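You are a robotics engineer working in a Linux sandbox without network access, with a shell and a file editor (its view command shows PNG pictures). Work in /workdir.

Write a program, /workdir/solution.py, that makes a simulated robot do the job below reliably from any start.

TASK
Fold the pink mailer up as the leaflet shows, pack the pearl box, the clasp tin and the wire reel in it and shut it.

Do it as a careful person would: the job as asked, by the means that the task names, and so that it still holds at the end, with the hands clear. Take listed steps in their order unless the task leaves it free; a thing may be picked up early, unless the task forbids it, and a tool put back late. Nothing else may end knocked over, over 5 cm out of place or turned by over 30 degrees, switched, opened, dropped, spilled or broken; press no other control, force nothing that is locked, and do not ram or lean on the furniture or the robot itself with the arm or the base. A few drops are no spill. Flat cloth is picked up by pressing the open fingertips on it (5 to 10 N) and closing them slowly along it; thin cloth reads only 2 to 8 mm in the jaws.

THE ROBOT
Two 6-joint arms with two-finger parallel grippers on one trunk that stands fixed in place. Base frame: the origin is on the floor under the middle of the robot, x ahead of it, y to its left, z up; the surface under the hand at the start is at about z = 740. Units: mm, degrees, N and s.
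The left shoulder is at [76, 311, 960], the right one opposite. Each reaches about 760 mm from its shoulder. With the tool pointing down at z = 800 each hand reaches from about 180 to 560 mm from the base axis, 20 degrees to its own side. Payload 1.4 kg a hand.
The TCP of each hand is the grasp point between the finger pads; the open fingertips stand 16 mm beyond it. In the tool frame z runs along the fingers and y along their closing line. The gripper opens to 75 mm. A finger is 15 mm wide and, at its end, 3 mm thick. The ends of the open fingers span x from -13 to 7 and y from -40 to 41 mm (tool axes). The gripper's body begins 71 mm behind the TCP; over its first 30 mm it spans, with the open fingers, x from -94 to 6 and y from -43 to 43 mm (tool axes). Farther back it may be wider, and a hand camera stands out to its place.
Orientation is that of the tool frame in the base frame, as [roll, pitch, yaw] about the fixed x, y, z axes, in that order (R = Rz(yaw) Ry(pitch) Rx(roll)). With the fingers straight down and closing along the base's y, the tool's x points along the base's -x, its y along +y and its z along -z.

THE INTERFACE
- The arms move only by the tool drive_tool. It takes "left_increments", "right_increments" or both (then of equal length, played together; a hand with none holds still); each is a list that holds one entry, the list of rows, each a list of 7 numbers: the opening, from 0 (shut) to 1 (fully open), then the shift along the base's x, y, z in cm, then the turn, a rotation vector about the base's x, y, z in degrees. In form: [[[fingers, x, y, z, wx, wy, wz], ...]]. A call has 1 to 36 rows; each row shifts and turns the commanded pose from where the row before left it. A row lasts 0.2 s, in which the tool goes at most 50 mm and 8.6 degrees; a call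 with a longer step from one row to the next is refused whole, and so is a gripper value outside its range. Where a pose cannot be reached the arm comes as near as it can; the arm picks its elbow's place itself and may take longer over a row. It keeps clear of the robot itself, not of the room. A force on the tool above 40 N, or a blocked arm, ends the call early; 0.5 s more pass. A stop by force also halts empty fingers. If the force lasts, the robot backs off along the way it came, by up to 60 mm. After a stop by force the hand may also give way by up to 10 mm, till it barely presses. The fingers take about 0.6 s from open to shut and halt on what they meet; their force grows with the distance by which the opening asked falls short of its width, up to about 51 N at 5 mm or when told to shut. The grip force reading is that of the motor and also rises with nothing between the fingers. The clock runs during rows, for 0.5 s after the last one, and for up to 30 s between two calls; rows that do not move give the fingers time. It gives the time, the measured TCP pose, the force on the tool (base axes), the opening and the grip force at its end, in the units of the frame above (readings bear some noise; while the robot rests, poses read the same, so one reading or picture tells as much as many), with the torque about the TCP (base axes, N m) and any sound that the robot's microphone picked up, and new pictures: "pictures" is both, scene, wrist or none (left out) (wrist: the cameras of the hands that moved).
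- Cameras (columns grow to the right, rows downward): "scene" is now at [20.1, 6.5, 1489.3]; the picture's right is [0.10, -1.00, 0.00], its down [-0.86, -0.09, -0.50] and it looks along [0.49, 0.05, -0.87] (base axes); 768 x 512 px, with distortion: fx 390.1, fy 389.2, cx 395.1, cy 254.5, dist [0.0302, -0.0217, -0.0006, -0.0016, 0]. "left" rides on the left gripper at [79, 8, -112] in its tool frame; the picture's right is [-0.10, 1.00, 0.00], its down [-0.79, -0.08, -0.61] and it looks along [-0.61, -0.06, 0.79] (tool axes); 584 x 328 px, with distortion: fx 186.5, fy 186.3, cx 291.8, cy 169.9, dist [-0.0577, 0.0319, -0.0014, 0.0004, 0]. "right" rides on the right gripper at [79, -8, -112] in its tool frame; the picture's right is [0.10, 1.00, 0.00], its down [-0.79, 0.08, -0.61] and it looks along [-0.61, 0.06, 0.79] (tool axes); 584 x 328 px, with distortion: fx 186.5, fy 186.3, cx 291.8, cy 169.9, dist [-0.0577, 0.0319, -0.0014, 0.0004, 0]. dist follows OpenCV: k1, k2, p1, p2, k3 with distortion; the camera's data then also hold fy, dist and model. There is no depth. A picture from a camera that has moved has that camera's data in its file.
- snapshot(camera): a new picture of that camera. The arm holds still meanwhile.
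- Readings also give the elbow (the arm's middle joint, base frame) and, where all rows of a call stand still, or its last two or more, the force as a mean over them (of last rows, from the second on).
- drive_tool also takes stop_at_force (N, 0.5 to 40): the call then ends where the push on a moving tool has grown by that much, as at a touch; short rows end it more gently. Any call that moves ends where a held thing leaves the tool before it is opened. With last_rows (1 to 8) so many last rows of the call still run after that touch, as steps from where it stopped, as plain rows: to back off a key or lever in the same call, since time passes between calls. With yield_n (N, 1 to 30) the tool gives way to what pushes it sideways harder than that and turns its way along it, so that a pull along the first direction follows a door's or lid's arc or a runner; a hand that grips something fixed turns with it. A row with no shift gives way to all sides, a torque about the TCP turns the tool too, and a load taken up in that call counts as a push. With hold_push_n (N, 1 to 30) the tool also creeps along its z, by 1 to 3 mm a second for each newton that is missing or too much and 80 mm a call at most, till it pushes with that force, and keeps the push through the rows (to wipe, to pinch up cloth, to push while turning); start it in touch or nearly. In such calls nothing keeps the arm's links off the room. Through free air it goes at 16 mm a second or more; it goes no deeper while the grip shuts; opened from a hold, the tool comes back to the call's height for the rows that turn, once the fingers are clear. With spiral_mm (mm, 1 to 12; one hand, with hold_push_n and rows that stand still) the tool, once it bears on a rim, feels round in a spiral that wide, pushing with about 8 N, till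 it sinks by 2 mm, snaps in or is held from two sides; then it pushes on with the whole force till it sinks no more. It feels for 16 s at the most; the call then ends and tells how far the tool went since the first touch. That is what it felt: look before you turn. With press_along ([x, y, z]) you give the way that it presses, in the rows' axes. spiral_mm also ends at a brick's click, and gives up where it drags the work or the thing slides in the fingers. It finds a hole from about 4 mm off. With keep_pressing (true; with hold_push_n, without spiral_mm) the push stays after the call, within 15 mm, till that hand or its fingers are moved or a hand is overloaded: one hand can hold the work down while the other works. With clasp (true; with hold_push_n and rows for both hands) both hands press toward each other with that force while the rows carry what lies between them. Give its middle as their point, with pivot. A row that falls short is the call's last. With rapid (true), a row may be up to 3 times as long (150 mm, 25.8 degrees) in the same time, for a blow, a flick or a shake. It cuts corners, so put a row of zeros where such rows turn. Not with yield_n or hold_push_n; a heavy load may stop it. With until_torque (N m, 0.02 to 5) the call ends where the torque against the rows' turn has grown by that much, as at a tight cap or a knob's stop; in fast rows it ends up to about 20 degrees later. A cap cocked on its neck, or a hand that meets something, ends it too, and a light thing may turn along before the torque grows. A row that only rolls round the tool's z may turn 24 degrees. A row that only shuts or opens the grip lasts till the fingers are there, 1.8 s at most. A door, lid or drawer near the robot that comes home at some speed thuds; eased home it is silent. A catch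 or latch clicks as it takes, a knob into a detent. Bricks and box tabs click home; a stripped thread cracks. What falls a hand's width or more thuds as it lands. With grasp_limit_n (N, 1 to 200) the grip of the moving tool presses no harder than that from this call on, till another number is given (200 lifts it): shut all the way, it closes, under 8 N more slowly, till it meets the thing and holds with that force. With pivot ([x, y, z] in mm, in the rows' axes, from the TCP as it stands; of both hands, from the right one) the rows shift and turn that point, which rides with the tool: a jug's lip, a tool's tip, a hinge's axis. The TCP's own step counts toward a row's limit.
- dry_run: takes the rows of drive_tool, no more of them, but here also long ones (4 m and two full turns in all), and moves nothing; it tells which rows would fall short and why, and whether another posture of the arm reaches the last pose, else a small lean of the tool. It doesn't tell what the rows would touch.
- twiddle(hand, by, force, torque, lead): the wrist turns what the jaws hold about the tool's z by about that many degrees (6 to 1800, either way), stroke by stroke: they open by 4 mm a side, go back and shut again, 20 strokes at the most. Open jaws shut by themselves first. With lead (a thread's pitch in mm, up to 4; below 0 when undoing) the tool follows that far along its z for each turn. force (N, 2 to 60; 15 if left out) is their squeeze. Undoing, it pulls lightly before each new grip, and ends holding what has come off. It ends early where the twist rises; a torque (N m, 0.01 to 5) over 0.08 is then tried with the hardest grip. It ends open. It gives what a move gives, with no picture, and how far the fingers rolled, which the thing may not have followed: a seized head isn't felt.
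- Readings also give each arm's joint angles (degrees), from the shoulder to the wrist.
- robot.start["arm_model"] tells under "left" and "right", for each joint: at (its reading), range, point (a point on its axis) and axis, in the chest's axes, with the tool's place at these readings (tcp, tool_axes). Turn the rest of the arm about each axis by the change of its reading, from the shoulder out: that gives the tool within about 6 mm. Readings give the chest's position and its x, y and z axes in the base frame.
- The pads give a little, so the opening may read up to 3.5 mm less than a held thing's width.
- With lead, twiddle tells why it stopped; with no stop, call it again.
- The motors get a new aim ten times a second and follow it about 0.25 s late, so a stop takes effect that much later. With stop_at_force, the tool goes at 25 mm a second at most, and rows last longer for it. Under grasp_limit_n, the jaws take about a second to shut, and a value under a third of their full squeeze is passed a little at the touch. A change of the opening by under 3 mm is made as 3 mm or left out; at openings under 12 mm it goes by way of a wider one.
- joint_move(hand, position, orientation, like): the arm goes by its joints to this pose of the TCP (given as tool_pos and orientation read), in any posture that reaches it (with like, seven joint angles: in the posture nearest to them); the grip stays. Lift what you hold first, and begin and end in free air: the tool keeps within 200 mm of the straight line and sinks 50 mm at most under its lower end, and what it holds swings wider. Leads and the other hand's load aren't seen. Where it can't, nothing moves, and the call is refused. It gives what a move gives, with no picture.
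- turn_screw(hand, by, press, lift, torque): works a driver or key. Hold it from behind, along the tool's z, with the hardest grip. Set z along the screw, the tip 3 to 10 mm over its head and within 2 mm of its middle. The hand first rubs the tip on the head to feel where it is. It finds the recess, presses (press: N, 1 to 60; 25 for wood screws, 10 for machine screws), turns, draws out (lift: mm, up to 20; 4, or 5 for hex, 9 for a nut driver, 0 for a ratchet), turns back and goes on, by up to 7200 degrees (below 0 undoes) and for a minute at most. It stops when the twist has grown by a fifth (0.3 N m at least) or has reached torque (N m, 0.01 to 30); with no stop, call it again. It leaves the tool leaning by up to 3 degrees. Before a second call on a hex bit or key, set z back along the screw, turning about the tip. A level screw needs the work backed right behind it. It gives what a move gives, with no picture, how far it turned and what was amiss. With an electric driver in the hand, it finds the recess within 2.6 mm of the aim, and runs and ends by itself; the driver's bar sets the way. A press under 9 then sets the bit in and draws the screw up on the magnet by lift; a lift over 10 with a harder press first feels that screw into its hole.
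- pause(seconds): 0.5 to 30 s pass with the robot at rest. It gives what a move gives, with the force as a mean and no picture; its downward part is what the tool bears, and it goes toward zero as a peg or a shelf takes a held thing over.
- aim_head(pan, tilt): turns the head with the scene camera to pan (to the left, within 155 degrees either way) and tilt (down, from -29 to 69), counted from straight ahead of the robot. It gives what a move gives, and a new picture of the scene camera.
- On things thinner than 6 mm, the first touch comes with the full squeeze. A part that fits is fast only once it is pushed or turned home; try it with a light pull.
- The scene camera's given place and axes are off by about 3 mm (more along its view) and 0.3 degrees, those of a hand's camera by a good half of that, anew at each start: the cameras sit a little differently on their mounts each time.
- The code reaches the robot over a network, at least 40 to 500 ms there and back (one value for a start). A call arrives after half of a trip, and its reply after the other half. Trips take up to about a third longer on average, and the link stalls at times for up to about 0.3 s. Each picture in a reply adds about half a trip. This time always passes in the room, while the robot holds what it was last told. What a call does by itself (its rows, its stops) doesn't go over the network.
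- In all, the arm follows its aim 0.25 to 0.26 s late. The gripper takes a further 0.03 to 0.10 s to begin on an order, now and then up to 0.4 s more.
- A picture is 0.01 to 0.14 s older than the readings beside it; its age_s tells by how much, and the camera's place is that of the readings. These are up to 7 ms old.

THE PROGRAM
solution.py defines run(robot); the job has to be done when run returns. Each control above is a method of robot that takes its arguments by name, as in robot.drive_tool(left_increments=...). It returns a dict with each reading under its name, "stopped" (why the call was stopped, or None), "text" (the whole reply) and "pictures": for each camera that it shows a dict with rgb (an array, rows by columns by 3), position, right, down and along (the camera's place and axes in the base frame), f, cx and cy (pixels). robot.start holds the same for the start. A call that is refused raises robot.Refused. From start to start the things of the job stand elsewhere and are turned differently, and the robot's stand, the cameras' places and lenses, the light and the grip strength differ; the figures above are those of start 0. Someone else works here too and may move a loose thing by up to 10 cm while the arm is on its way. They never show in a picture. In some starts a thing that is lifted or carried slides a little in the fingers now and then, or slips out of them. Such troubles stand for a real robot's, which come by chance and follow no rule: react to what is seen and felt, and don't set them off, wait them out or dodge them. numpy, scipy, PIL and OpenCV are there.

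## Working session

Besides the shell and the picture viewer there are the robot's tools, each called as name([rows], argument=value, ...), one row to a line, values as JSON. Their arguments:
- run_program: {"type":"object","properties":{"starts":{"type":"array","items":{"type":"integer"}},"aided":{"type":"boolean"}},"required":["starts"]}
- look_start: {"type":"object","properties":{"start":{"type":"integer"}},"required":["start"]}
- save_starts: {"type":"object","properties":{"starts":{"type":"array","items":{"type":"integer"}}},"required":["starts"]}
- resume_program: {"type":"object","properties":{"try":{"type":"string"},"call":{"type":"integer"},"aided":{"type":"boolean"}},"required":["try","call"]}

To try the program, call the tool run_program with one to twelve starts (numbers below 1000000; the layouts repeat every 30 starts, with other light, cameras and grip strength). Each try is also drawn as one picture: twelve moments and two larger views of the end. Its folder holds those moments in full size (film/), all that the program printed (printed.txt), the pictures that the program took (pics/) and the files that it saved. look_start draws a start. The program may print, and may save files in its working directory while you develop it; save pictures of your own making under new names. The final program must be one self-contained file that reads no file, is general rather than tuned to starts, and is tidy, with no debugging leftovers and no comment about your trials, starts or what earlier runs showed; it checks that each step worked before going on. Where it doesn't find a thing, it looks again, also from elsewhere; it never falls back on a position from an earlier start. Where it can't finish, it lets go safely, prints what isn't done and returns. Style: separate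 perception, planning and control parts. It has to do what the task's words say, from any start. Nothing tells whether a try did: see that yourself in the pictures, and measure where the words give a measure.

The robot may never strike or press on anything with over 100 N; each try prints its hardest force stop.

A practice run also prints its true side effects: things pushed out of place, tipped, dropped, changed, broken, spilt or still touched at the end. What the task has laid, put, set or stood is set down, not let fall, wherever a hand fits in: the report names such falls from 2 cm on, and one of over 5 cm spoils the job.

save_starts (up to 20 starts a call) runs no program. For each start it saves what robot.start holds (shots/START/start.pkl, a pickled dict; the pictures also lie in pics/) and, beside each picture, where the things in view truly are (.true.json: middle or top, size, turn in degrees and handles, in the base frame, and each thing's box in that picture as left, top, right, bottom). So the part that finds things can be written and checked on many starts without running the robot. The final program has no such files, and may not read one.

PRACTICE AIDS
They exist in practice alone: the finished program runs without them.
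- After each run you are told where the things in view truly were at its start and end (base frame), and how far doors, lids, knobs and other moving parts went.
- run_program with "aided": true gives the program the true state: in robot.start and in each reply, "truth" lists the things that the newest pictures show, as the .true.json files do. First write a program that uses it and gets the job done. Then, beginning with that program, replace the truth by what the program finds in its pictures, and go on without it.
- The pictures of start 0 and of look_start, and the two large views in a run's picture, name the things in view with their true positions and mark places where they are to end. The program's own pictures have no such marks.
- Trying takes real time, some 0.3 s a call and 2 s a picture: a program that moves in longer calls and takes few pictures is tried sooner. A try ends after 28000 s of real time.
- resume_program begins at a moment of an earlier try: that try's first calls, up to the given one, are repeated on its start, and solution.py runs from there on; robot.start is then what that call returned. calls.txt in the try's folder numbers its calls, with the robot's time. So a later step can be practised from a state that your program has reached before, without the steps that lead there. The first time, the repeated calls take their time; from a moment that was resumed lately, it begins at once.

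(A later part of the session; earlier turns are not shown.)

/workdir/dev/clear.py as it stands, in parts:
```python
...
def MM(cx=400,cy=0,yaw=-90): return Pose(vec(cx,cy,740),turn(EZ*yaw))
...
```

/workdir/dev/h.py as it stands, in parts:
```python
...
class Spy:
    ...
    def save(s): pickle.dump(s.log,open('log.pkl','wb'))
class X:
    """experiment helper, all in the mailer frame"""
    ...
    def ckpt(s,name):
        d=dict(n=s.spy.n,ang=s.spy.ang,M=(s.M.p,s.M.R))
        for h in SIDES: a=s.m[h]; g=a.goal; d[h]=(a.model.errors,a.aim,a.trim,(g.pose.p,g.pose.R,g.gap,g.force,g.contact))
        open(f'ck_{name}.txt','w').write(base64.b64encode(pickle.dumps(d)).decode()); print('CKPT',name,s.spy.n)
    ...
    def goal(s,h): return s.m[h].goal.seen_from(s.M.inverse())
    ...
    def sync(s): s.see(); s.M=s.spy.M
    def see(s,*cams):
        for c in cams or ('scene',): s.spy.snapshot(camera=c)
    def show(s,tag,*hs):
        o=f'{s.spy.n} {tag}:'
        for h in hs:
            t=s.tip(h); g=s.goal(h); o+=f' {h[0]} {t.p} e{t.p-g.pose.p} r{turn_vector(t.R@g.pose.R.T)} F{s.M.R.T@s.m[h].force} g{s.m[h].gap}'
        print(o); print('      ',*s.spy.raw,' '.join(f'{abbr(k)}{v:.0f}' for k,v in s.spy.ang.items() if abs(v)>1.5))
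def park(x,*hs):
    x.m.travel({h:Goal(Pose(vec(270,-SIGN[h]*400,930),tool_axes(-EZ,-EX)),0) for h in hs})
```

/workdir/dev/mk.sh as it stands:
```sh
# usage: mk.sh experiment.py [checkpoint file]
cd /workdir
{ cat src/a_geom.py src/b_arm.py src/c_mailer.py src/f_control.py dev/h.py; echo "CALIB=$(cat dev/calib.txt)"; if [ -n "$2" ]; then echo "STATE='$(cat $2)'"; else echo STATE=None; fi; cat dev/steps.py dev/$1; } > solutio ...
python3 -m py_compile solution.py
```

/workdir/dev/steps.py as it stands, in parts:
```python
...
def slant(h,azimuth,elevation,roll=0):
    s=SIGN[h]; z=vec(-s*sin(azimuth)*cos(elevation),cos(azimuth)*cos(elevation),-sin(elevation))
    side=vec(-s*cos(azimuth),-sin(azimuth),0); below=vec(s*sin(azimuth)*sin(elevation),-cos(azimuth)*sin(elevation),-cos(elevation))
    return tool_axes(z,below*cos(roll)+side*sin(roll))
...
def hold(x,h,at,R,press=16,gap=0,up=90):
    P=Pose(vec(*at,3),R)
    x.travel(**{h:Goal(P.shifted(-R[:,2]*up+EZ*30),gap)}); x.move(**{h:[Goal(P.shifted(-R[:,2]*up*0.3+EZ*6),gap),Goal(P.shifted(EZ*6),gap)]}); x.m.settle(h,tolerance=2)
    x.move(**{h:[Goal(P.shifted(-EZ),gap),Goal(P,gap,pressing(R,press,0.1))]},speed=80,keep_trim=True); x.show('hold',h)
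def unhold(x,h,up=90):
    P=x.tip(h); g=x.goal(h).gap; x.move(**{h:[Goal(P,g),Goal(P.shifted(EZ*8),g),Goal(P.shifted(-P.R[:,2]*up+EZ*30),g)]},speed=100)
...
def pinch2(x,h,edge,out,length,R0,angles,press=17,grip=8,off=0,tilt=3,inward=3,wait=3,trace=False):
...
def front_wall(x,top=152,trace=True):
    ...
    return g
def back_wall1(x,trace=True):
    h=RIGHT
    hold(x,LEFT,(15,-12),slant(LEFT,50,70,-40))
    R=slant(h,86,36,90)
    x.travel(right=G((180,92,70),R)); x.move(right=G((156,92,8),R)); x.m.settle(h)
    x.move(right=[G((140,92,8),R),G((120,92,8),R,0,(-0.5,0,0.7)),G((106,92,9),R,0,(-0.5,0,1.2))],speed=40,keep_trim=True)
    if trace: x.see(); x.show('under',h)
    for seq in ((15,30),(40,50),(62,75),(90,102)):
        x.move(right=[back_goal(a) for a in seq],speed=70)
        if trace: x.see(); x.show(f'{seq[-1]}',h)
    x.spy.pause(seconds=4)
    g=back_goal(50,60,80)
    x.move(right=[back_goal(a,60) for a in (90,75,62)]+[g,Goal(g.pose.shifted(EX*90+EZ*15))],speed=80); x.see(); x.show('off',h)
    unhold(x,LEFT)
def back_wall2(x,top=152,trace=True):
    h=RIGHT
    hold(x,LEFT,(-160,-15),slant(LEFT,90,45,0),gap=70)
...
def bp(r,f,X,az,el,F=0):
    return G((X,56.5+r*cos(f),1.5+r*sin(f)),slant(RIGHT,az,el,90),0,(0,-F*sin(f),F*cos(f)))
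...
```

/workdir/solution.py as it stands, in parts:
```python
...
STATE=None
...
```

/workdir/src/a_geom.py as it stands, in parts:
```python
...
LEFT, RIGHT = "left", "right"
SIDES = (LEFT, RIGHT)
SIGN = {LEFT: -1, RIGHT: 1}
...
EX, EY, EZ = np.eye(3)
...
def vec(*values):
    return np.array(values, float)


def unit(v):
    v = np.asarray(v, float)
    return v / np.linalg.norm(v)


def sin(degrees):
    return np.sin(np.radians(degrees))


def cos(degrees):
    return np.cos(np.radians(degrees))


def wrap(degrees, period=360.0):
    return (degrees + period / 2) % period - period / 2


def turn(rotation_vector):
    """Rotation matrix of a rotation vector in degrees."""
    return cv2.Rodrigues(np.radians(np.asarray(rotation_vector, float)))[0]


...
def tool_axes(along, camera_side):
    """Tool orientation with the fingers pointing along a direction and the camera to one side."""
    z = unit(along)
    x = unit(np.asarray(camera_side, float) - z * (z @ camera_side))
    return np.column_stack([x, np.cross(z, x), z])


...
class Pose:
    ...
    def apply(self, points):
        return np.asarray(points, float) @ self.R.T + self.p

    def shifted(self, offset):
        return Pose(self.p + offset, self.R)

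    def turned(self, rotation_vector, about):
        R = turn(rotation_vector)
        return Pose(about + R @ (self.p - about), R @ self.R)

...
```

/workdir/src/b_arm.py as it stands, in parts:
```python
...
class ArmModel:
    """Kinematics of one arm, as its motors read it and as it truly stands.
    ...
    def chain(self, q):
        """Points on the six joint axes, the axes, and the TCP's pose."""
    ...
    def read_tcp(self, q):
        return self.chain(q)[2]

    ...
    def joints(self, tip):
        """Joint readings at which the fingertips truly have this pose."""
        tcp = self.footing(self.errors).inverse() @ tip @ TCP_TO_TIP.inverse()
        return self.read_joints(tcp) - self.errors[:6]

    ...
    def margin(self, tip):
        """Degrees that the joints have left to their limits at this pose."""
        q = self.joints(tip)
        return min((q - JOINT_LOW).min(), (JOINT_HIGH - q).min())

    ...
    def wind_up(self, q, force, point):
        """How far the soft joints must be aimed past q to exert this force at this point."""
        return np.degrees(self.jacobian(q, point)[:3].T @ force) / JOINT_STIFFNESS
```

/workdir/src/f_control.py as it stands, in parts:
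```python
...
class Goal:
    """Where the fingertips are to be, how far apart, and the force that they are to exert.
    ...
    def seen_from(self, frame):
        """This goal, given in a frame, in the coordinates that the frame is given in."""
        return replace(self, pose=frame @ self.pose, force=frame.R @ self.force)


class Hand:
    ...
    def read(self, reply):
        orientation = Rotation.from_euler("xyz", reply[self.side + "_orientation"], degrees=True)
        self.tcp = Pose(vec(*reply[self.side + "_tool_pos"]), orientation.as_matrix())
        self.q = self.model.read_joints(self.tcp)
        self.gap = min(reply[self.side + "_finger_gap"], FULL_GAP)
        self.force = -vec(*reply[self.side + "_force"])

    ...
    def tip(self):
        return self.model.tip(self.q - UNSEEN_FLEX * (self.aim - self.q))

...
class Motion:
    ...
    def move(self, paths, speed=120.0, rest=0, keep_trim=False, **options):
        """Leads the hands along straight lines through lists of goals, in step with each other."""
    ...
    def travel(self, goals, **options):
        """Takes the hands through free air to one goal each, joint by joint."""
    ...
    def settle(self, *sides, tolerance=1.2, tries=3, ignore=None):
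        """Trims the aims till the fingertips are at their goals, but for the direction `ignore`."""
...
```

```bash
cd /workdir && cat >> dev/steps.py <<'EOF'
GRIPS=[vec(s*a,b,3) for s in (-1,1) for a,b in ((120,-88),(120,88),(130,0),(110,185))]
def yaw_of(M): return np.degrees(np.arctan2(M.R[1,0],M.R[0,0]))
def station(x,y,yaw): return Pose(vec(x,y,740),turn(EZ*yaw))
def between(M,T,s,c=vec(0,50,0)):
    R=turn(EZ*s*wrap(yaw_of(T)-yaw_of(M)))@M.R
    return Pose(M.apply(c)*(1-s)+s*T.apply(c)-R@c,R)
def upright(h,p,el):
    d=unit((p-vec(60,-300*SIGN[h],0))*vec(1,1,0)); return tool_axes(d*cos(el)-EZ*sin(el),-d)
def ease(model,P):
    q=model.joints(P); return min(model.margin(P),q[2]-40)
def plan_shove(models,M,T,edge):
    for share in (1,0.8,0.65,0.5,0.4,0.3,0.2):
        path=[between(M,T,s*share) for s in np.linspace(0,1,6)]; opts={h:{} for h in SIDES}
        for h in SIDES:
            for i,g in enumerate(GRIPS):
                pts=np.array([P.apply(g) for P in path])
                if pts[:,0].min()<max(edge+45,285): continue
                for el in (88,80,72,64):
                    R=upright(h,pts.mean(0),el)
                    if min(ease(models[h],Pose(p,R)) for p in pts)>12: opts[h][i]=(pts,R,el); break
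        best=None
        for i,(a,Ra,ea) in opts[LEFT].items():
            for j,(b,Rb,eb) in opts[RIGHT].items():
                if (a[:,1]-b[:,1]).min()<170: continue
                sc=min(ea,eb)+0.1*min(np.linalg.norm(a[0]-b[0]),300)
                if best is None or sc>best[0]: best=(sc,share,{LEFT:(a,Ra),RIGHT:(b,Rb)},(i,j,ea,eb))
        if best: return best
def shove(x,T,edge=190,press=5,mu=0.6):
    b=plan_shove({h:x.m[h].model for h in SIDES},x.M,T,edge); P=b[2]
    def G2(h,k,dz=0,f=0,drag=0):
        pts,R=P[h]; d=pts[min(k+1,5)]-pts[max(k-1,0)]
        return Goal(Pose(pts[k]+EZ*dz,R),0,f*(drag*d/max(np.linalg.norm(d),3)-EZ))
    x.m.travel({h:G2(h,0,70) for h in SIDES}); x.m.move({h:[G2(h,0,6)] for h in SIDES}); x.m.settle(*SIDES,tolerance=2)
    x.m.move({h:[G2(h,0,-1),G2(h,0,0,press),G2(h,0,0,press,mu)]+[G2(h,k,0,press,mu) for k in range(1,6)] for h in SIDES},speed=70,keep_trim=True)
    print('shove',b[1],b[3],'want',between(x.M,T,b[1]).p[:2],round(yaw_of(between(x.M,T,b[1]))),*[f'{h[0]} e{x.m[h].tip.p-x.m[h].goal.pose.p} F{x.m[h].force}' for h in SIDES])
    E={h:Pose(x.m[h].tip.p,P[h][1]) for h in SIDES}
    x.m.move({h:[Goal(E[h],0,-EZ*press),Goal(E[h].shifted(EZ*5)),Goal(E[h].shifted(EZ*70))] for h in SIDES},speed=80)
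EOF
cat > dev/e20.py <<'EOF'
def run(robot):
    x=X(robot,8,STATE)
    try:
        park(x,LEFT,RIGHT); x.sync(); x.show('start')
        for t in ((400,-40,-130),(400,-40,-180),(400,-20,-90),(400,-20,-90),(430,-20,-90),(400,-20,-125)):
            shove(x,station(*t)); park(x,LEFT,RIGHT); x.sync(); x.show(f'{t}')
        x.ckpt('rot')
    finally: x.spy.save()
EOF
sh dev/mk.sh e20.py
```

```text
(no output)
```

run_program(starts=[8], aided=true)

```text
start 8: the program ran to its end; ended at 106 s after 47 calls; force stops 0; side effects: none; picture: runs/040_start8/film.png
truly, at the start (base frame, mm): pink mailer middle [394.0, -21.0, 741.0], turned -88.0 degrees; pearl box middle [666.0, 266.0, 748.0], turned 91.0 degrees; pink mailer inside top [398.0, -21.0, 743.0], turned -88.0 degrees; clasp tin middle [423.0, 296.0, 748.0], turned 148.0 degrees; wire reel middle [491.0, -398.0, 748.0], turned 29.0 degrees; pink mailer right wall top middle [400.0, -186.0, 741.0], turned to 0.0 degrees (shut 90.0, open 0.0); pink mailer right outer wall middle [399.0, -151.0, 741.0], turned to -0.0 degrees (shut 90.0, open 0.0); pink mailer right front ear middle [312.0, -144.0, 741.0], turned to -0.0 degrees (shut 90.0, open 0.0); pink mailer right inner wall middle [402.0, -220.0, 741.0], turned to 0.0 degrees (shut 90.0, open 0.0); pink mailer left front ear middle [303.0, 95.0, 741.0], turned to -0.0 degrees (shut 90.0, open 0.0); pink mailer left outer wall middle [389.0, 109.0, 741.0], turned to -0.0 degrees (shut 90.0, open 0.0); pink mailer left wall top middle [387.0, 144.0, 741.0], turned to 0.0 degrees (shut 90.0, open 0.0); pink mailer right back ear middle [485.0, -138.0, 741.0], turned to 0.0 degrees (shut 90.0, open 0.0); pink mailer left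 inner wall middle [386.0, 178.0, 741.0], turned to 0.0 degrees (shut 90.0, open 0.0); pink mailer front wall middle [306.0, -25.0, 741.0], turned to 0.0 degrees (shut 90.0, open 0.0); pink mailer left back ear middle [476.0, 102.0, 741.0], turned to 0.0 degrees (shut 90.0, open 0.0)
truly, at the end (base frame, mm): pink mailer middle [406.0, -18.0, 742.0], turned -130.0 degrees; pearl box middle [666.0, 266.0, 748.0], turned 91.0 degrees; pink mailer inside top [409.0, -20.0, 743.0], turned -130.0 degrees; clasp tin middle [423.0, 296.0, 748.0], turned 148.0 degrees; wire reel middle [491.0, -398.0, 748.0], turned 29.0 degrees; pink mailer right inner wall middle [278.0, -171.0, 742.0], turned to 0.0 degrees (shut 90.0, open 0.0); pink mailer right wall top middle [300.0, -144.0, 742.0], turned to 0.3 degrees (shut 90.0, open 0.0); pink mailer right back ear middle [396.0, -165.0, 742.0], turned to 0.2 degrees (shut 90.0, open 0.0); pink mailer right lid wing middle [470.0, -214.0, 741.0], turned to -0.0 degrees (shut 90.0, open 0.0); pink mailer right outer wall middle [323.0, -118.0, 742.0], turned to 0.0 degrees (shut 90.0, open 0.0); pink mailer left front ear middle [416.0, 130.0, 742.0], turned to 0.0 degrees (shut 90.0, open 0.0); pink mailer right front ear middle [262.0, -55.0, 742.0], turned to 0.3 degrees (shut 90.0, open 0.0); pink mailer front wall middle [338.0, 38.0, 742.0], turned to 0.0 degrees (shut 90.0, open 0.0); pink mailer left inner wall middle [533.0, 135.0, 742.0], turned to -0.0 degrees (shut 90.0, open 0.0); pink mailer left wall top middle [511.0, 109.0, 742.0], turned to 0.0 degrees (shut 90.0, open 0.0); pink mailer lid middle [540.0, -129.0, 742.0], turned to 0.0 degrees (shut 90.0, open 0.0)
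truly, parts that move: pink mailer right wall top turns from 90 (shut) to 0 (open) degrees: 0 at the start, 0 to 0.3 on the way, 0.3 at the end; pink mailer right outer wall turns from 90 (shut) to 0 (open) degrees: -0 at the start, -0 to -0 on the way, 0 at the end; pink mailer right front ear turns from 90 (shut) to 0 (open) degrees: -0 at the start, -0 to 0.3 on the way, 0.3 at the end; pink mailer right inner wall turns from 90 (shut) to 0 (open) degrees: 0 at the start, 0 to 0 on the way, 0 at the end; pink mailer left front ear turns from 90 (shut) to 0 (open) degrees: -0 at the start, -0 to 0.1 on the way, 0 at the end; pink mailer left outer wall turns from 90 (shut) to 0 (open) degrees: -0 at the start, -0 to -0 on the way, 0 at the end; pink mailer left wall top turns from 90 (shut) to 0 (open) degrees: 0 at the start, 0 to 0 on the way, 0 at the end; pink mailer right back ear turns from 90 (shut) to 0 (open) degrees: 0 at the start, 0 to 0.2 on the way, 0.2 at the end
2 start:
       [394.0, -21.0, 741.0] -88.0 0 
shove 1 (0, 5, 88, 88) want [400. -40.] -130 l e[  8.6 -10.6   0.7] F[ 7.  -2.1 -4.1] r e[-9.2 -1.8  1. ] F[-4.2 -1.6 -3.6]
11 (400, -40, -130):
       [401.0, -43.0, 742.0] -119.0 0 
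shove 1 (0, 7, 72, 88) want [400. -40.] -180 l e[ 3.7 -3.5  1.8] F[ 4.9 -3.3 -4.3] r e[7.1 1.3 0.5] F[-6.8  1.5 -8.8]
17 (400, -40, -180):
       [395.0, -42.0, 742.0] -174.0 0 
   ! 19 right hand out of reach, approached as far as the arm can: row 2 (row 2: the arm would meet the robot's body; short by 16.0 mm and 0.0 degrees)
   ! 20 right hand out of reach, approached as far as the arm can: row 1 (row 1: the arm would meet the robot's body; short by 11.0 mm and 0.0 degrees)
shove 1 (0, 7, 80, 64) want [400. -20.] -90 l e[0. 0. 0.] F[ 0.9 -0.3  0.2] r e[0. 0. 0.] F[ 0.4  1.2 -0.2]
   ! 21 right hand out of reach, approached as far as the arm can: row 1 (row 1: the arm would meet the robot's body; short by 17.0 mm and 4.0 degrees)
23 (400, -20, -90):
       [395.0, -42.0, 742.0] -174.0 0 
   ! 25 right hand out of reach, approached as far as the arm can: row 2 (row 2: the arm would meet the robot's body; short by 17.0 mm and 0.0 degrees)
   ! 26 right hand out of reach, approached as far as the arm can: row 1 (row 1: the arm would meet the robot's body; short by 11.0 mm and 0.0 degrees)
shove 1 (0, 7, 80, 64) want [400. -20.] -90 l e[0. 0. 0.] F[-0.3 -0.5 -0.2] r e[0. 0. 0.] F[ 0.1  0.7 -0.9]
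   ! 27 right hand out of reach, approached as far as the arm can: row 1 (row 1: the arm would meet the robot's body; short by 22.0 mm and 4.0 degrees)
29 (400, -20, -90):
       [395.0, -41.0, 742.0] -174.0 0 
   ! 32 right hand out of reach, approached as far as the arm can: row 2 (row 2: the arm would meet the robot's body; short by 14.0 mm and 0.0 degrees)
   ! 33 right hand out of reach, approached as far as the arm can: row 1 (row 1: the arm would meet the robot's body; short by 11.0 mm and 0.0 degrees)
shove 1 (0, 7, 80, 64) want [430. -20.] -90 l e[0. 0. 0.] F[-0.   0.2  0.2] r e[0. 0. 0.] F[-0.1 -0.7 -0.4]
   ! 34 right hand out of reach, approached as far as the arm can: row 1 (row 1: the arm would meet the robot's body; short by 20.0 mm and 3.0 degrees)
37 (430, -20, -90):
       [395.0, -41.0, 742.0] -174.0 0 
shove 1 (0, 7, 80, 88) want [400. -20.] -125 l e[ 2.6 -3.   1.5] F[-3.5  1.7 -5.1] r e[0.4 0.6 1.2] F[ 8.9  1.5 -8.1]
47 (400, -20, -125):
       [406.0, -18.0, 742.0] -130.0 0 
CKPT rot 47
```

```bash
cd /workdir && cat > dev/t.py <<'EOF'
exec(open('/workdir/dev/clear.py').read())
m=ArmModel(RIGHT)
for st in ((406,-18,-130),(400,-20,-115),(400,-60,-110),(430,-40,-120),(430,-40,-135),(400,-100,-100)):
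  M=MM(*st)
  for el in (56,62,68):
    o=f'{st} {el} {M.apply(vec(110,190,0))[:2]}'
    for a in (0,44):
        P=Pose(vec(109,190,3),slant(RIGHT,0,el)).turned(-EY*a,vec(80,190,2))
        w=Goal(P,60,vec(-3,2,-17),vec(0,30*np.sign(P.R[:,1]@-EX),0)).seen_from(M)
        q=m.joints(w.pose); d=1.06*m.wind_up(q,w.force,w.pose.apply(w.contact)); c=m.read_tcp(q+d)
        o+=f' | q{q} J3c{(q+d)[2]:.0f} wind{np.linalg.norm(m.read_tcp(q).p-c.p):.0f} cam{c.apply(vec(79,0,-112))[0]:.0f}'
    print(o)
EOF
python3 dev/t.py
```

```text
(406, -18, -130) 56 [ 481. -224.] | q[ 17.  39. 109.  12. 118.  52.] J3c111 wind68 cam338 | q[ 25.  90.  14. 102. 138.  63.] J3c15 wind82 cam425
(406, -18, -130) 62 [ 481. -224.] | q[ 15.  40. 105.  18. 113.  52.] J3c107 wind61 cam351 | q[ 24.  90.  14. 104. 134.  64.] J3c15 wind80 cam424
(406, -18, -130) 68 [ 481. -224.] | q[ 13.  42. 100.  25. 107.  51.] J3c102 wind55 cam366 | q[ 22.  90.  14. 107. 129.  64.] J3c15 wind78 cam423
(400, -20, -115) 56 [ 526. -200.] | q[ 17.  44. 100.   9. 112.  37.] J3c103 wind85 cam355 | q[ 28.  90.  14.  88. 143.  45.] J3c16 wind86 cam419
(400, -20, -115) 62 [ 526. -200.] | q[ 16.  46.  93.  18. 108.  37.] J3c96 wind76 cam371 | q[ 27.  89.  14.  93. 139.  48.] J3c16 wind81 cam411
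(400, -20, -115) 68 [ 526. -200.] | q[ 14.  50.  86.  27. 104.  37.] J3c88 wind68 cam389 | q[ 25.  89.  14.  98. 134.  50.] J3c16 wind77 cam405
(400, -60, -110) 56 [ 541. -228.] | q[ 13.  45. 100.   6. 107.  28.] J3c103 wind92 cam361 | q[ 25.  74.  45.  62. 143.  31.] J3c47 wind87 cam421
(400, -60, -110) 62 [ 541. -228.] | q[ 11.  47.  92.  16. 104.  28.] J3c95 wind81 cam379 | q[ 24.  89.  14.  85. 140.  36.] J3c16 wind88 cam433
(400, -60, -110) 68 [ 541. -228.] | q[ 10.  51.  84.  26. 101.  28.] J3c86 wind72 cam398 | q[ 23.  89.  14.  91. 137.  39.] J3c16 wind83 cam423
(430, -40, -120) 56 [ 540. -230.] | q[ 13.  46.  97.  11. 113.  38.] J3c100 wind87 cam373 | q[ 24.  90.  14.  89. 142.  46.] J3c16 wind85 cam429
(430, -40, -120) 62 [ 540. -230.] | q[ 12.  48.  90.  20. 108.  38.] J3c93 wind78 cam390 | q[ 22.  90.  14.  94. 138.  49.] J3c16 wind80 cam422
(430, -40, -120) 68 [ 540. -230.] | q[ 10.  51.  82.  29. 104.  38.] J3c85 wind70 cam407 | q[ 21.  89.  14.  98. 134.  51.] J3c16 wind76 cam415
(430, -40, -135) 56 [ 487. -252.] | q[ 14.  39. 108.  13. 119.  54.] J3c110 wind68 cam351 | q[ 21.  90.  14. 103. 138.  64.] J3c15 wind81 cam438
(430, -40, -135) 62 [ 487. -252.] | q[ 11.  41. 104.  19. 113.  53.] J3c106 wind61 cam364 | q[ 20.  90.  14. 105. 133.  65.] J3c15 wind79 cam437
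(430, -40, -135) 68 [ 487. -252.] | q[  9.  43.  99.  25. 108.  52.] J3c101 wind55 cam378 | q[ 18.  90.  14. 107. 129.  65.] J3c15 wind77 cam436
(400, -100, -100) 56 [ 568. -241.] | q[  9.  48.  95.   5. 100.  16.] J3c98 wind102 cam378 | q[ 23.  66.  62.  37. 142.  12.] J3c64 wind94 cam419
(400, -100, -100) 62 [ 568. -241.] | q[ 8. 51. 86. 17. 98. 16.] J3c89 wind91 cam396 | q[ 22.  75.  42.  56. 140.  18.] J3c44 wind93 cam436
(400, -100, -100) 68 [ 568. -241.] | q[ 8. 55. 75. 29. 96. 16.] J3c78 wind80 cam416 | q[ 21.  89.  14.  79. 138.  23.] J3c16 wind92 cam441
```

```bash
cd /workdir && cat ortho0.py | head -50; python3 -c "
import cv2
for i in range(5): print(cv2.imread(f'pics/ov{i}.png').shape)"
```

```text
import json,pickle,numpy as np,cv2
def proj(p,P):
    d=P-np.array(p['position']); x=d@p['right'];y=d@p['down'];z=d@p['along']
    x=x/z;y=y/z;k1,k2,p1,p2,k3=p['dist'];r=x*x+y*y;f=1+k1*r+k2*r*r+k3*r**3
    return np.stack([p['f']*(x*f+2*p1*x*y+p2*(r+2*x*x))+p['cx'],p['fy']*(y*f+p1*(r+2*y*y)+2*p2*x*y)+p['cy']],-1)
S=3
xs=np.arange(-240,240,1/S);ys=np.arange(310,-140,-1/S)
X,Y=np.meshgrid(xs,ys)
ims=[]
for s in range(30):
    st=pickle.load(open(f'shots/{s}/start.pkl','rb'))
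    m=[x for x in json.load(open(f'shots/{s}/pics/000_scene.true.json'))['things'] if x['name']=='pink mailer'][0]
    a=np.radians(m['yaw']);c=m['centre']
    P=np.stack([c[0]+np.cos(a)*X-np.sin(a)*Y,c[1]+np.sin(a)*X+np.cos(a)*Y,0*X+743],-1)
    p=st['pictures']['scene'];uv=proj(p,P).astype(np.float32)
    ims.append(cv2.remap(p['rgb'],uv[...,0],uv[...,1],cv2.INTER_CUBIC))
cv2.imwrite('pics/o8.png',ims[8][...,::-1])
(1536, 1536, 3)
(1536, 1536, 3)
(1536, 1536, 3)
(1536, 1536, 3)
(1536, 1536, 3)
```

View /workdir/pics/ov0.png

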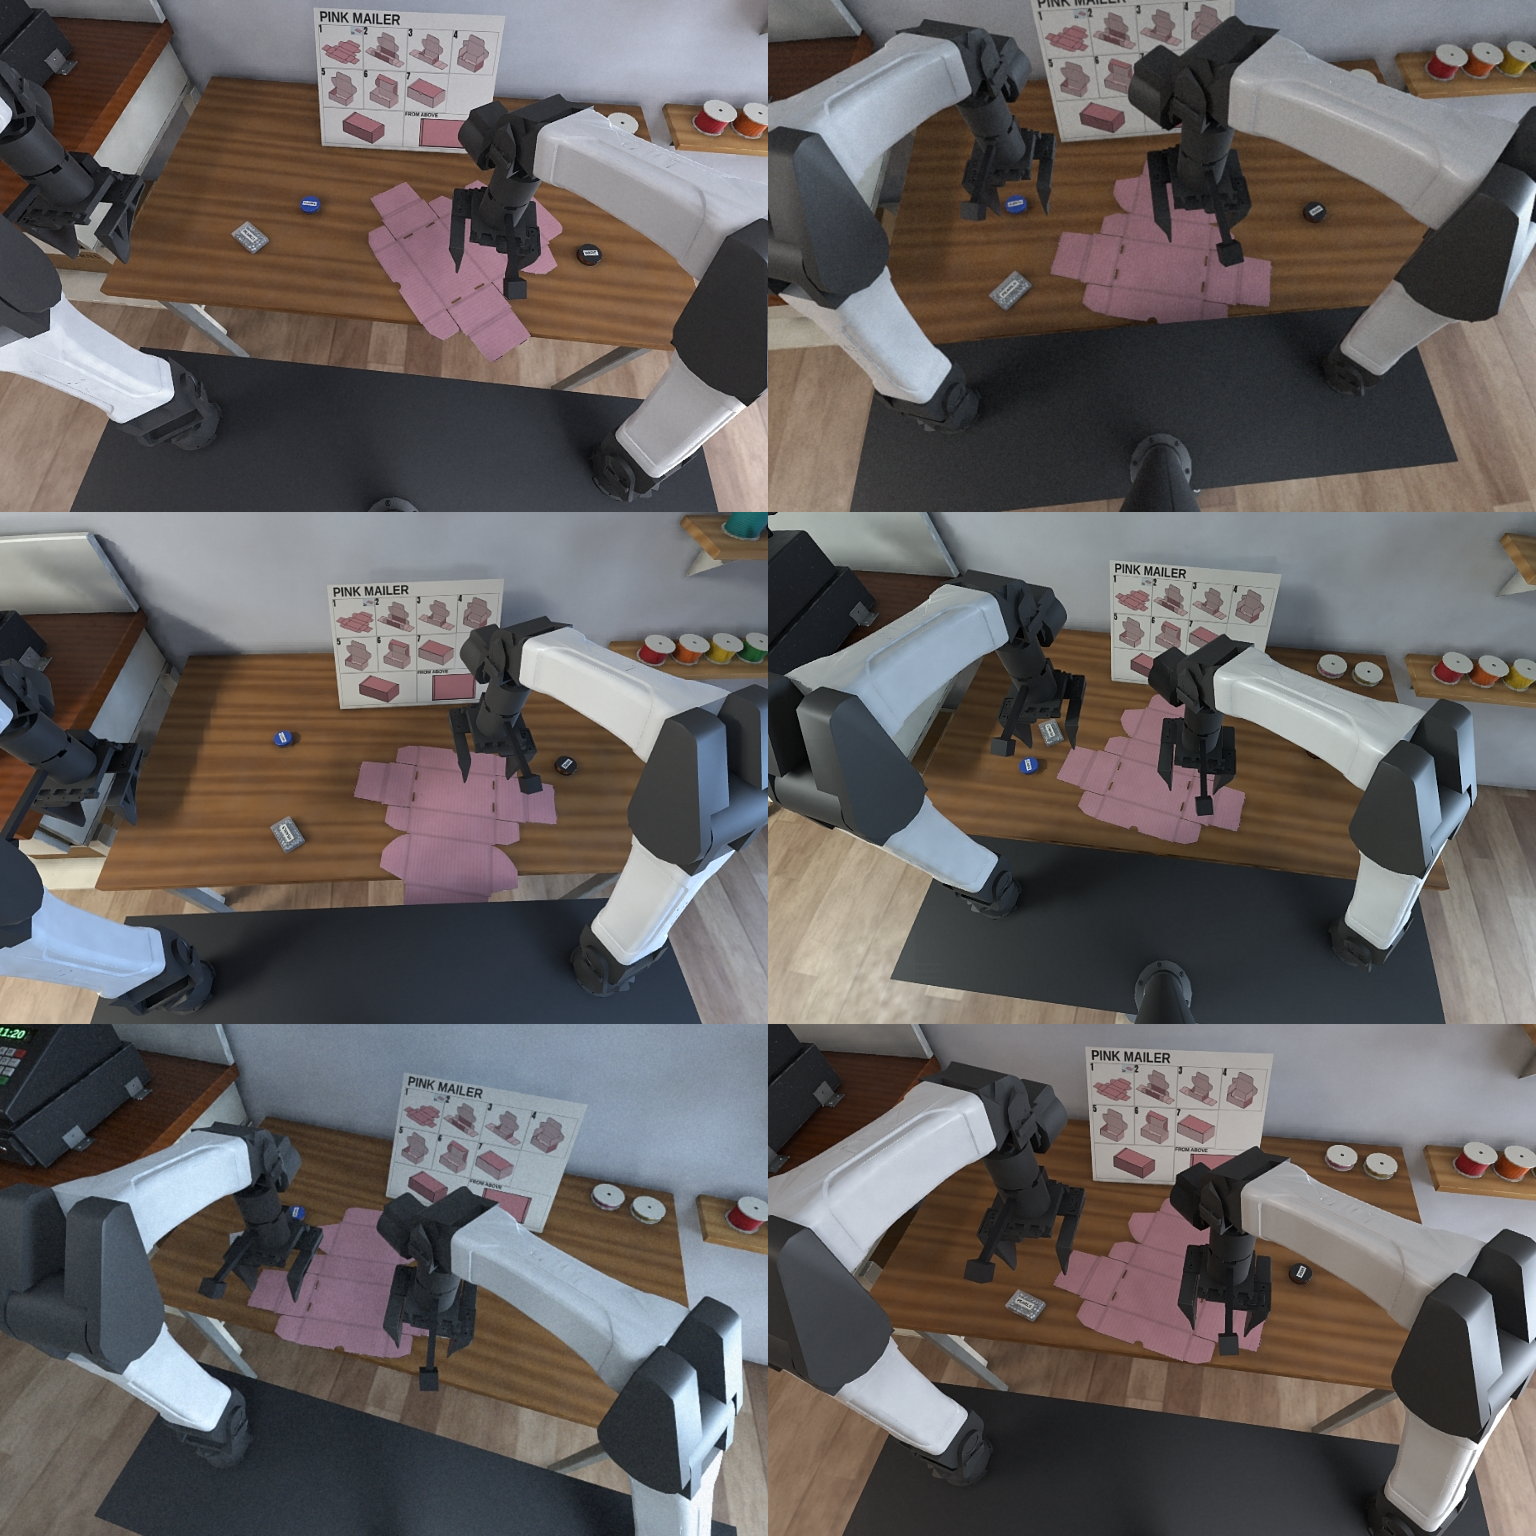

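```bash
cd /workdir && python3 - <<'EOF'
s=open('dev/steps.py').read()
s=s.replace("""    q=model.joints(P); return min(model.margin(P),q[2]-40)""","""    q=model.joints(P); pts=model.chain(q)[0]
    return min(model.margin(P),q[2]-40,(P.apply(vec(76,0,-127))[0]-180)/3,(pts[4][0]-180)/3)""")
open('dev/steps.py','w').write(s)
EOF
cat > dev/e21.py <<'EOF'
def run(robot):
    x=X(robot,8,STATE); A=(8,16,25,34,44); h=RIGHT
    try:
        park(x,LEFT,RIGHT); x.sync()
        shove(x,station(400,-100,-102),mu=0.7); park(x,LEFT,RIGHT); x.sync(); x.show('st'); x.ckpt('w0')
        pinch2(x,RIGHT,vec(137.5,190,0),EX,50.5,slant(RIGHT,0,56),A,off=7,trace=True,press=16); x.sync(); x.see('right'); x.show('wing'); x.ckpt('wing')
    finally: x.spy.save()
EOF
sh dev/mk.sh e21.py
```

```text
(no output)
```

run_program(starts=[8], aided=true)

```text
start 8: the program ran to its end; ended at 49 s after 25 calls; force stops 0; side effects: none; picture: runs/041_start8/film.png
truly, at the start (base frame, mm): pink mailer middle [394.0, -21.0, 741.0], turned -88.0 degrees; pearl box middle [666.0, 266.0, 748.0], turned 91.0 degrees; pink mailer inside top [398.0, -21.0, 743.0], turned -88.0 degrees; clasp tin middle [423.0, 296.0, 748.0], turned 148.0 degrees; wire reel middle [491.0, -398.0, 748.0], turned 29.0 degrees; pink mailer right wall top middle [400.0, -186.0, 741.0], turned to 0.0 degrees (shut 90.0, open 0.0); pink mailer right outer wall middle [399.0, -151.0, 741.0], turned to -0.0 degrees (shut 90.0, open 0.0); pink mailer right front ear middle [312.0, -144.0, 741.0], turned to -0.0 degrees (shut 90.0, open 0.0); pink mailer right inner wall middle [402.0, -220.0, 741.0], turned to 0.0 degrees (shut 90.0, open 0.0); pink mailer left front ear middle [303.0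, 95.0, 741.0], turned to -0.0 degrees (shut 90.0, open 0.0); pink mailer left outer wall middle [389.0, 109.0, 741.0], turned to -0.0 degrees (shut 90.0, open 0.0); pink mailer left wall top middle [387.0, 144.0, 741.0], turned to 0.0 degrees (shut 90.0, open 0.0); pink mailer right back ear middle [485.0, -138.0, 741.0], turned to 0.0 degrees (shut 90.0, open 0.0); pink mailer left inner wall middle [386.0, 178.0, 741.0], turned to 0.0 degrees (shut 90.0, open 0.0); pink mailer front wall middle [306.0, -25.0, 741.0], turned to 0.0 degrees (shut 90.0, open 0.0); pink mailer left back ear middle [476.0, 102.0, 741.0], turned to 0.0 degrees (shut 90.0, open 0.0)
truly, at the end (base frame, mm): pink mailer middle [403.0, -95.0, 742.0], turned -101.0 degrees; pearl box middle [666.0, 266.0, 748.0], turned 91.0 degrees; pink mailer inside top [407.0, -96.0, 743.0], turned -101.0 degrees; clasp tin middle [423.0, 296.0, 748.0], turned 148.0 degrees; wire reel middle [491.0, -398.0, 748.0], turned 29.0 degrees; pink mailer right lid wing middle [554.0, -235.0, 748.0], turned to 16.8 degrees (shut 90.0, open 0.0); pink mailer right back ear middle [466.0, -229.0, 742.0], turned to 0.2 degrees (shut 90.0, open 0.0); pink mailer lid middle [574.0, -128.0, 742.0], turned to 0.0 degrees (shut 90.0, open 0.0); pink mailer tuck flap middle [655.0, -143.0, 742.0], turned to 0.3 degrees (shut 90.0, open 0.0); pink mailer back wall middle [489.0, -112.0, 742.0], turned to -0.0 degrees (shut 90.0, open 0.0); pink mailer right outer wall middle [379.0, -223.0, 742.0], turned to 0.1 degrees (shut 90.0, open 0.0); pink mailer right wall top middle [372.0, -257.0, 742.0], turned to 0.0 degrees (shut 90.0, open 0.0); pink mailer right inner wall middle [366.0, -291.0, 742.0], turned to 0.0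 degrees (shut 90.0, open 0.0); pink mailer left lid wing middle [595.0, -19.0, 742.0], turned to 0.1 degrees (shut 90.0, open 0.0); pink mailer left back ear middle [510.0, 7.0, 742.0], turned to 0.1 degrees (shut 90.0, open 0.0); pink mailer right front ear middle [295.0, -197.0, 742.0], turned to 0.1 degrees (shut 90.0, open 0.0)
truly, parts that move: pink mailer right wall top turns from 90 (shut) to 0 (open) degrees: 0 at the start, 0 to 0 on the way, 0 at the end; pink mailer right outer wall turns from 90 (shut) to 0 (open) degrees: -0 at the start, -0 to 0.1 on the way, 0.1 at the end; pink mailer right front ear turns from 90 (shut) to 0 (open) degrees: -0 at the start, -0 to 0.1 on the way, 0.1 at the end; pink mailer right inner wall turns from 90 (shut) to 0 (open) degrees: 0 at the start, 0 to 0 on the way, 0 at the end; pink mailer left front ear turns from 90 (shut) to 0 (open) degrees: -0 at the start, -0 to -0 on the way, -0 at the end; pink mailer left outer wall turns from 90 (shut) to 0 (open) degrees: -0 at the start, -0 to -0 on the way, 0 at the end; pink mailer left wall top turns from 90 (shut) to 0 (open) degrees: 0 at the start, 0 to 0 on the way, 0 at the end; pink mailer right back ear turns from 90 (shut) to 0 (open) degrees: 0 at the start, 0 to 0.2 on the way, 0.2 at the end
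shove 1 (0, 5, 88, 88) want [ 400. -100.] -102 l e[ 10.8 -13.9   1.1] F[ 2.9 -2.5 -2.9] r e[-5.8 -9.6  1.9] F[-1.1 -1.7 -4.1]
11 st:
       [401.0, -94.0, 742.0] -101.0 0 
CKPT w0 11
16 shut: r [111.2 191.    5.4] e[-0.5 -0.8  4.9] r[ 0.1 -0.8  0.2] F[ -2.4   3.3 -18.8] g57.6
       [402.0, -96.0, 742.0] -101.0 0 
17 8 grip 11.0: r [110.9 191.    8.1] e[-1.8 -0.8  3.5] r[-0.1  1.4  0.1] F[ -5.3   3.7 -18.3] g55.4
       [402.0, -95.0, 742.0] -101.0 0 RLW6
18 16 grip 9.5: r [109.7 190.9  11.8] e[-2.4 -0.9  3.1] r[-0.3  1.2 -0.1] F[ -4.9   4.9 -18.6] g55.0
       [402.0, -95.0, 742.0] -101.0 0 RLW15
19 25 grip 6.9: r [107.7 190.7  16.2] e[-2.9 -1.1  3. ] r[-0.1  0.8 -0.3] F[ -4.6   5.5 -18.3] g54.6
       [402.0, -95.0, 742.0] -101.0 0 RLW25
20 34 grip 6.9: r [105.8 190.3  19.8] e[-2.7 -1.5  2.4] r[-0.1  0.5 -0.3] F[ -3.3   3.7 -18.1] g51.3
       [402.0, -95.0, 742.0] -101.0 0 RLW34
21 44 grip 16.4: r [104.  190.9  24.8] e[-1.5 -0.8  3.3] r[ 0.4  0.2 -0.5] F[  0.7  -0.3 -16.9] g48.2
       [402.0, -95.0, 742.0] -101.0 0 RLW44
pinch 57.6 48.2 [ -0.4  -0.6 -16.9]
25 wing:
       [403.0, -95.0, 742.0] -101.0 0 RLW17
CKPT wing 25
```

```bash
cd /workdir && python3 - <<'EOF'
s=open('dev/steps.py').read()
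s=s.replace("def plan_shove(models,M,T,edge):","def plan_shove(models,M,T,edge,skip=()):").replace("            for i,g in enumerate(GRIPS):\n","            for i,g in enumerate(GRIPS):\n                if i in skip: continue\n")
s=s.replace("def shove(x,T,edge=190,press=5,mu=0.6):","def shove(x,T,edge=190,press=5,mu=0.7,skip=()):").replace("x.M,T,edge); P=b[2]","x.M,T,edge,skip); P=b[2]")
s+='''
def back_wall1(x,trace=True):
    h=RIGHT
    hold(x,LEFT,(15,-12),slant(LEFT,50,70,-40))
    g=bp(133,3.3,160,70,30)
    x.travel(right=Goal(g.pose.shifted(EZ*60))); x.move(right=g); x.m.settle(h)
    x.move(right=bp(133,3.3,122,70,30,0.3),speed=40,keep_trim=True)
    if trace: x.see(); x.show('under',h)
    for w in [(128,13,105,75,24,0.7),(105,24,84,82,20,1.5),(75,34,78,86,20,2.5),(56,45,76,88,20,3.5),(52,62,76,92,22,4.5),(50,80,74,98,30,5.2),(50,96,72,104,38,6)]:
        x.move(right=bp(*w),speed=60)
        if trace: x.see(); x.show(str(w),h)
    x.spy.pause(seconds=4)
    g=bp(52,45,76,88,25)
    x.move(right=[bp(50,80,74,98,30,2),bp(52,62,76,92,25,0.5),g,Goal(g.pose.shifted(EX*90+EZ*15))],speed=80); x.see(); x.show('off',h)
    unhold(x,LEFT)
'''
open('dev/steps.py','w').write(s)
EOF
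cat > dev/e22.py <<'EOF'
def run(robot):
    x=X(robot,8,STATE); A=(8,16,25,34,44); h=RIGHT
    try:
        park(x,LEFT,RIGHT); x.sync()
        shove(x,station(395,0,-90),skip=(7,)); park(x,LEFT,RIGHT); x.sync(); x.show('st')
        pinch2(x,RIGHT,vec(230,0,0),EX,62,slant(RIGHT,0,68),A,off=7); x.sync()
        pinch2(x,RIGHT,vec(40,-119.5,0),-EY,63,slant(RIGHT,90,65),A,off=7); park(x,RIGHT); x.sync()
        pinch2(x,LEFT,vec(-230,0,0),-EX,62,slant(LEFT,0,68),A,off=7); park(x,LEFT); x.sync(); x.show('end'); x.ckpt('pinched')
        front_wall(x,trace=False); park(x,LEFT,RIGHT); x.sync(); x.show('end'); x.ckpt('front')
        back_wall1(x); x.sync(); x.show('end'); x.ckpt('back1')
    finally: x.spy.save()
EOF
sh dev/mk.sh e22.py runs/041_start8/ck_wing.txt
```

```text
(no output)
```

resume_program(try="041_start8", call=25, aided=true)

```text
start 8: the program ran to its end; ended at 227 s after 88 calls; force stops 0; side effects: none; picture: runs/042_start8/film.png
truly, at the start (base frame, mm): pink mailer middle [394.0, -21.0, 741.0], turned -88.0 degrees; pearl box middle [666.0, 266.0, 748.0], turned 91.0 degrees; pink mailer inside top [398.0, -21.0, 743.0], turned -88.0 degrees; clasp tin middle [423.0, 296.0, 748.0], turned 148.0 degrees; wire reel middle [491.0, -398.0, 748.0], turned 29.0 degrees; pink mailer right wall top middle [400.0, -186.0, 741.0], turned to 0.0 degrees (shut 90.0, open 0.0); pink mailer right outer wall middle [399.0, -151.0, 741.0], turned to -0.0 degrees (shut 90.0, open 0.0); pink mailer right front ear middle [312.0, -144.0, 741.0], turned to -0.0 degrees (shut 90.0, open 0.0); pink mailer right inner wall middle [402.0, -220.0, 741.0], turned to 0.0 degrees (shut 90.0, open 0.0); pink mailer left front ear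 middle [303.0, 95.0, 741.0], turned to -0.0 degrees (shut 90.0, open 0.0); pink mailer left outer wall middle [389.0, 109.0, 741.0], turned to -0.0 degrees (shut 90.0, open 0.0); pink mailer left wall top middle [387.0, 144.0, 741.0], turned to 0.0 degrees (shut 90.0, open 0.0); pink mailer right back ear middle [485.0, -138.0, 741.0], turned to 0.0 degrees (shut 90.0, open 0.0); pink mailer left inner wall middle [386.0, 178.0, 741.0], turned to 0.0 degrees (shut 90.0, open 0.0); pink mailer front wall middle [306.0, -25.0, 741.0], turned to 0.0 degrees (shut 90.0, open 0.0); pink mailer left back ear middle [476.0, 102.0, 741.0], turned to 0.0 degrees (shut 90.0, open 0.0)
truly, at the end (base frame, mm): pink mailer middle [382.0, -12.0, 741.0], turned -92.0 degrees; pearl box middle [666.0, 266.0, 748.0], turned 91.0 degrees; pink mailer inside top [386.0, -12.0, 743.0], turned -92.0 degrees; clasp tin middle [423.0, 296.0, 748.0], turned 148.0 degrees; wire reel middle [491.0, -398.0, 748.0], turned 29.0 degrees; pink mailer right back ear middle [450.0, -135.0, 766.0], turned to 1.3 degrees (shut 90.0, open 0.0); pink mailer right lid wing middle [497.0, -126.0, 842.0], turned to 22.5 degrees (shut 90.0, open 0.0); pink mailer right inner wall middle [373.0, -210.0, 752.0], turned to 18.8 degrees (shut 90.0, open 0.0); pink mailer front wall middle [324.0, -10.0, 773.0], turned to 87.8 degrees (shut 90.0, open 0.0); pink mailer right wall top middle [375.0, -177.0, 742.0], turned to -0.4 degrees (shut 90.0, open 0.0); pink mailer right outer wall middle [376.0, -142.0, 742.0], turned to 0.2 degrees (shut 90.0, open 0.0); pink mailer left front ear middle [322.0, 109.0, 771.0], turned to -15.2 degrees (shut 90.0, open 0.0); pink mailer back wall middle [457.0, -15.0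, 767.0], turned to 53.8 degrees (shut 90.0, open 0.0); pink mailer right front ear middle [312.0, -129.0, 771.0], turned to -15.2 degrees (shut 90.0, open 0.0); pink mailer lid middle [509.0, -17.0, 836.0], turned to -1.5 degrees (shut 90.0, open 0.0); pink mailer left outer wall middle [387.0, 118.0, 742.0], turned to 0.0 degrees (shut 90.0, open 0.0)
truly, parts that move: pink mailer right wall top turns from 90 (shut) to 0 (open) degrees: 0 at the start, -0.4 to 3.6 on the way, -0.4 at the end; pink mailer right outer wall turns from 90 (shut) to 0 (open) degrees: -0 at the start, -0.1 to 0.2 on the way, 0.2 at the end; pink mailer right front ear turns from 90 (shut) to 0 (open) degrees: -0 at the start, -31.8 to 0.1 on the way, -15.2 at the end; pink mailer right inner wall turns from 90 (shut) to 0 (open) degrees: 0 at the start, 0 to 41.1 on the way, 18.8 at the end; pink mailer left front ear turns from 90 (shut) to 0 (open) degrees: -0 at the start, -31.8 to -0 on the way, -15.2 at the end; pink mailer left outer wall turns from 90 (shut) to 0 (open) degrees: -0 at the start, -0.2 to 0.1 on the way, 0 at the end; pink mailer left wall top turns from 90 (shut) to 0 (open) degrees: 0 at the start, 0 to 7.3 on the way, 0.7 at the end; pink mailer right back ear turns from 90 (shut) to 0 (open) degrees: 0 at the start, 0 to 1.3 on the way, 1.3 at the end
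2.0, -12.0, 741.0] -93.0 0 RIW19 LIW17 FW15 RLW17
77 held: r [ 25.2 -13.2  30. ] e[-9.8  3.5  2.2] r[0.7 1.8 0.5] F[  2.9   5.6 -11.4] g0.0 l [ 1.9 26.   4.2] e[1.9 1.  1.2] r[ 0.2  0.  -0.2] F[  1.2  -2.3 -16.2] g0.0
       [382.0, -13.0, 741.0] -93.0 0 RFE-32 RIW19 LFE-32 LIW17 FW148 RLW17
79 off: r [ 36.1 -76.5 108.5] e[ 1.1 -0.5 -0.5] r[ 0.1 -0.1 -0.1] F[ 2.4 -1.4  0.6] g0.0
       [382.0, -13.0, 741.0] -93.0 0 RFE-15 RIW19 LFE-15 LIW17 FW88 RLW17
82 end:
       [382.0, -13.0, 742.0] -93.0 0 RFE-15 RIW19 LFE-15 LIW17 FW88 RLW17
CKPT front 82
87 hold: l [ 17.5 -12.9   4.6] e[ 2.5 -0.9  1.6] r[ 0.2 -0.2 -0.2] F[ -0.1   0.9 -17.1] g0.0
       [382.0, -13.0, 741.0] -93.0 0 RFE-15 RIW19 LFE-15 LIW17 FW88 RLW17
94 under: r [122.9 189.4   8.3] e[ 0.9  0.1 -0.9] r[-0.5  0.4  0.1] F[-1.2 -3.4  2.4] g0.0
       [382.0, -13.0, 741.0] -93.0 0 RFE-15 RIW19 LFE-15 LIW17 FW88 RLW21
96 (128, 13, 105, 75, 24, 0.7): r [111.1 185.2  27.7] e[ 6.1  3.9 -2.6] r[ 0.5 -0.4 -1.1] F[-1.  -5.9  4. ] g0.0
       [382.0, -13.0, 741.0] -93.0 0 RFE-15 RIW19 LFE-15 LIW17 FW88 RLW37 BW3
98 (105, 24, 84, 82, 20, 1.5): r [ 98.4 163.3  39.4] e[14.4 10.8 -4.8] r[ 1.2 -1.7 -2.3] F[-2.1 -1.6  2.9] g0.0
       [382.0, -13.0, 741.0] -92.0 0 RFE-15 RIW19 LFE-15 LIW17 FW88 RLW40 BW13 lid6
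100 (75, 34, 78, 86, 20, 2.5): r [ 94.  134.6  41.4] e[16. 16. -2.] r[ 2.9 -1.4 -2.8] F[-3.3 -5.3  2.9] g0.0
       [382.0, -13.0, 741.0] -92.0 0 RFE-15 RIW19 LFE-15 LIW17 FW88 RLW36 BW24 lid6
102 (56, 45, 76, 88, 20, 3.5): r [ 88.4 112.4  41.6] e[12.4 16.3  0.5] r[ 3.1 -1.  -2.2] F[-4.5 -4.7  3.6] g0.0
       [382.0, -12.0, 741.0] -92.0 0 RFE-15 RIW19 LFE-15 LIW17 FW88 RLW30 BW36
104 (52, 62, 76, 92, 22, 4.5): r [87.9 99.6 53.7] e[11.9 18.6  6.2] r[ 3.7 -0.2 -2. ] F[-4.2 -6.8  0.3] g0.0
       [382.0, -12.0, 741.0] -92.0 0 RFE-15 RIW19 LFE-15 LIW17 FW88 RLW27 BW52
106 (50, 80, 74, 98, 30, 5.2): r [86.  71.5 66.4] e[12.   6.4 15.6] r[-1.1  1.2 -2.1] F[-8.2 -5.6 -2.2] g0.0
       [382.0, -12.0, 741.0] -92.0 0 RFE-15 RIW19 LFE-15 LIW17 FW88 RLW27 BW80
108 (50, 96, 72, 104, 38, 6): r [83.6 43.8 64.6] e[11.6 -7.4 13.4] r[-4.4 -0.  -2. ] F[-7.  -1.8 -4.7] g0.0
       [381.0, -12.0, 741.0] -92.0 0 RFE-15 RIW19 LFE-15 LIW17 FW88 RLW24 BW105 lid-8
111 off: r [166.2  91.7  53.3] e[ 0.2 -1.6  0. ] r[ 0.4 -0.2 -0.3] F[1.  3.  0.1] g0.0
       [381.0, -12.0, 741.0] -92.0 0 RFE-15 RIW19 LFE-15 LIW17 FW88 RLW22 BW54 lid-8
113 end:
       [382.0, -12.0, 741.0] -92.0 0 RFE-15 RIW19 LFE-15 LIW17 FW88 RLW22 BW54
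CKPT back1 113
```

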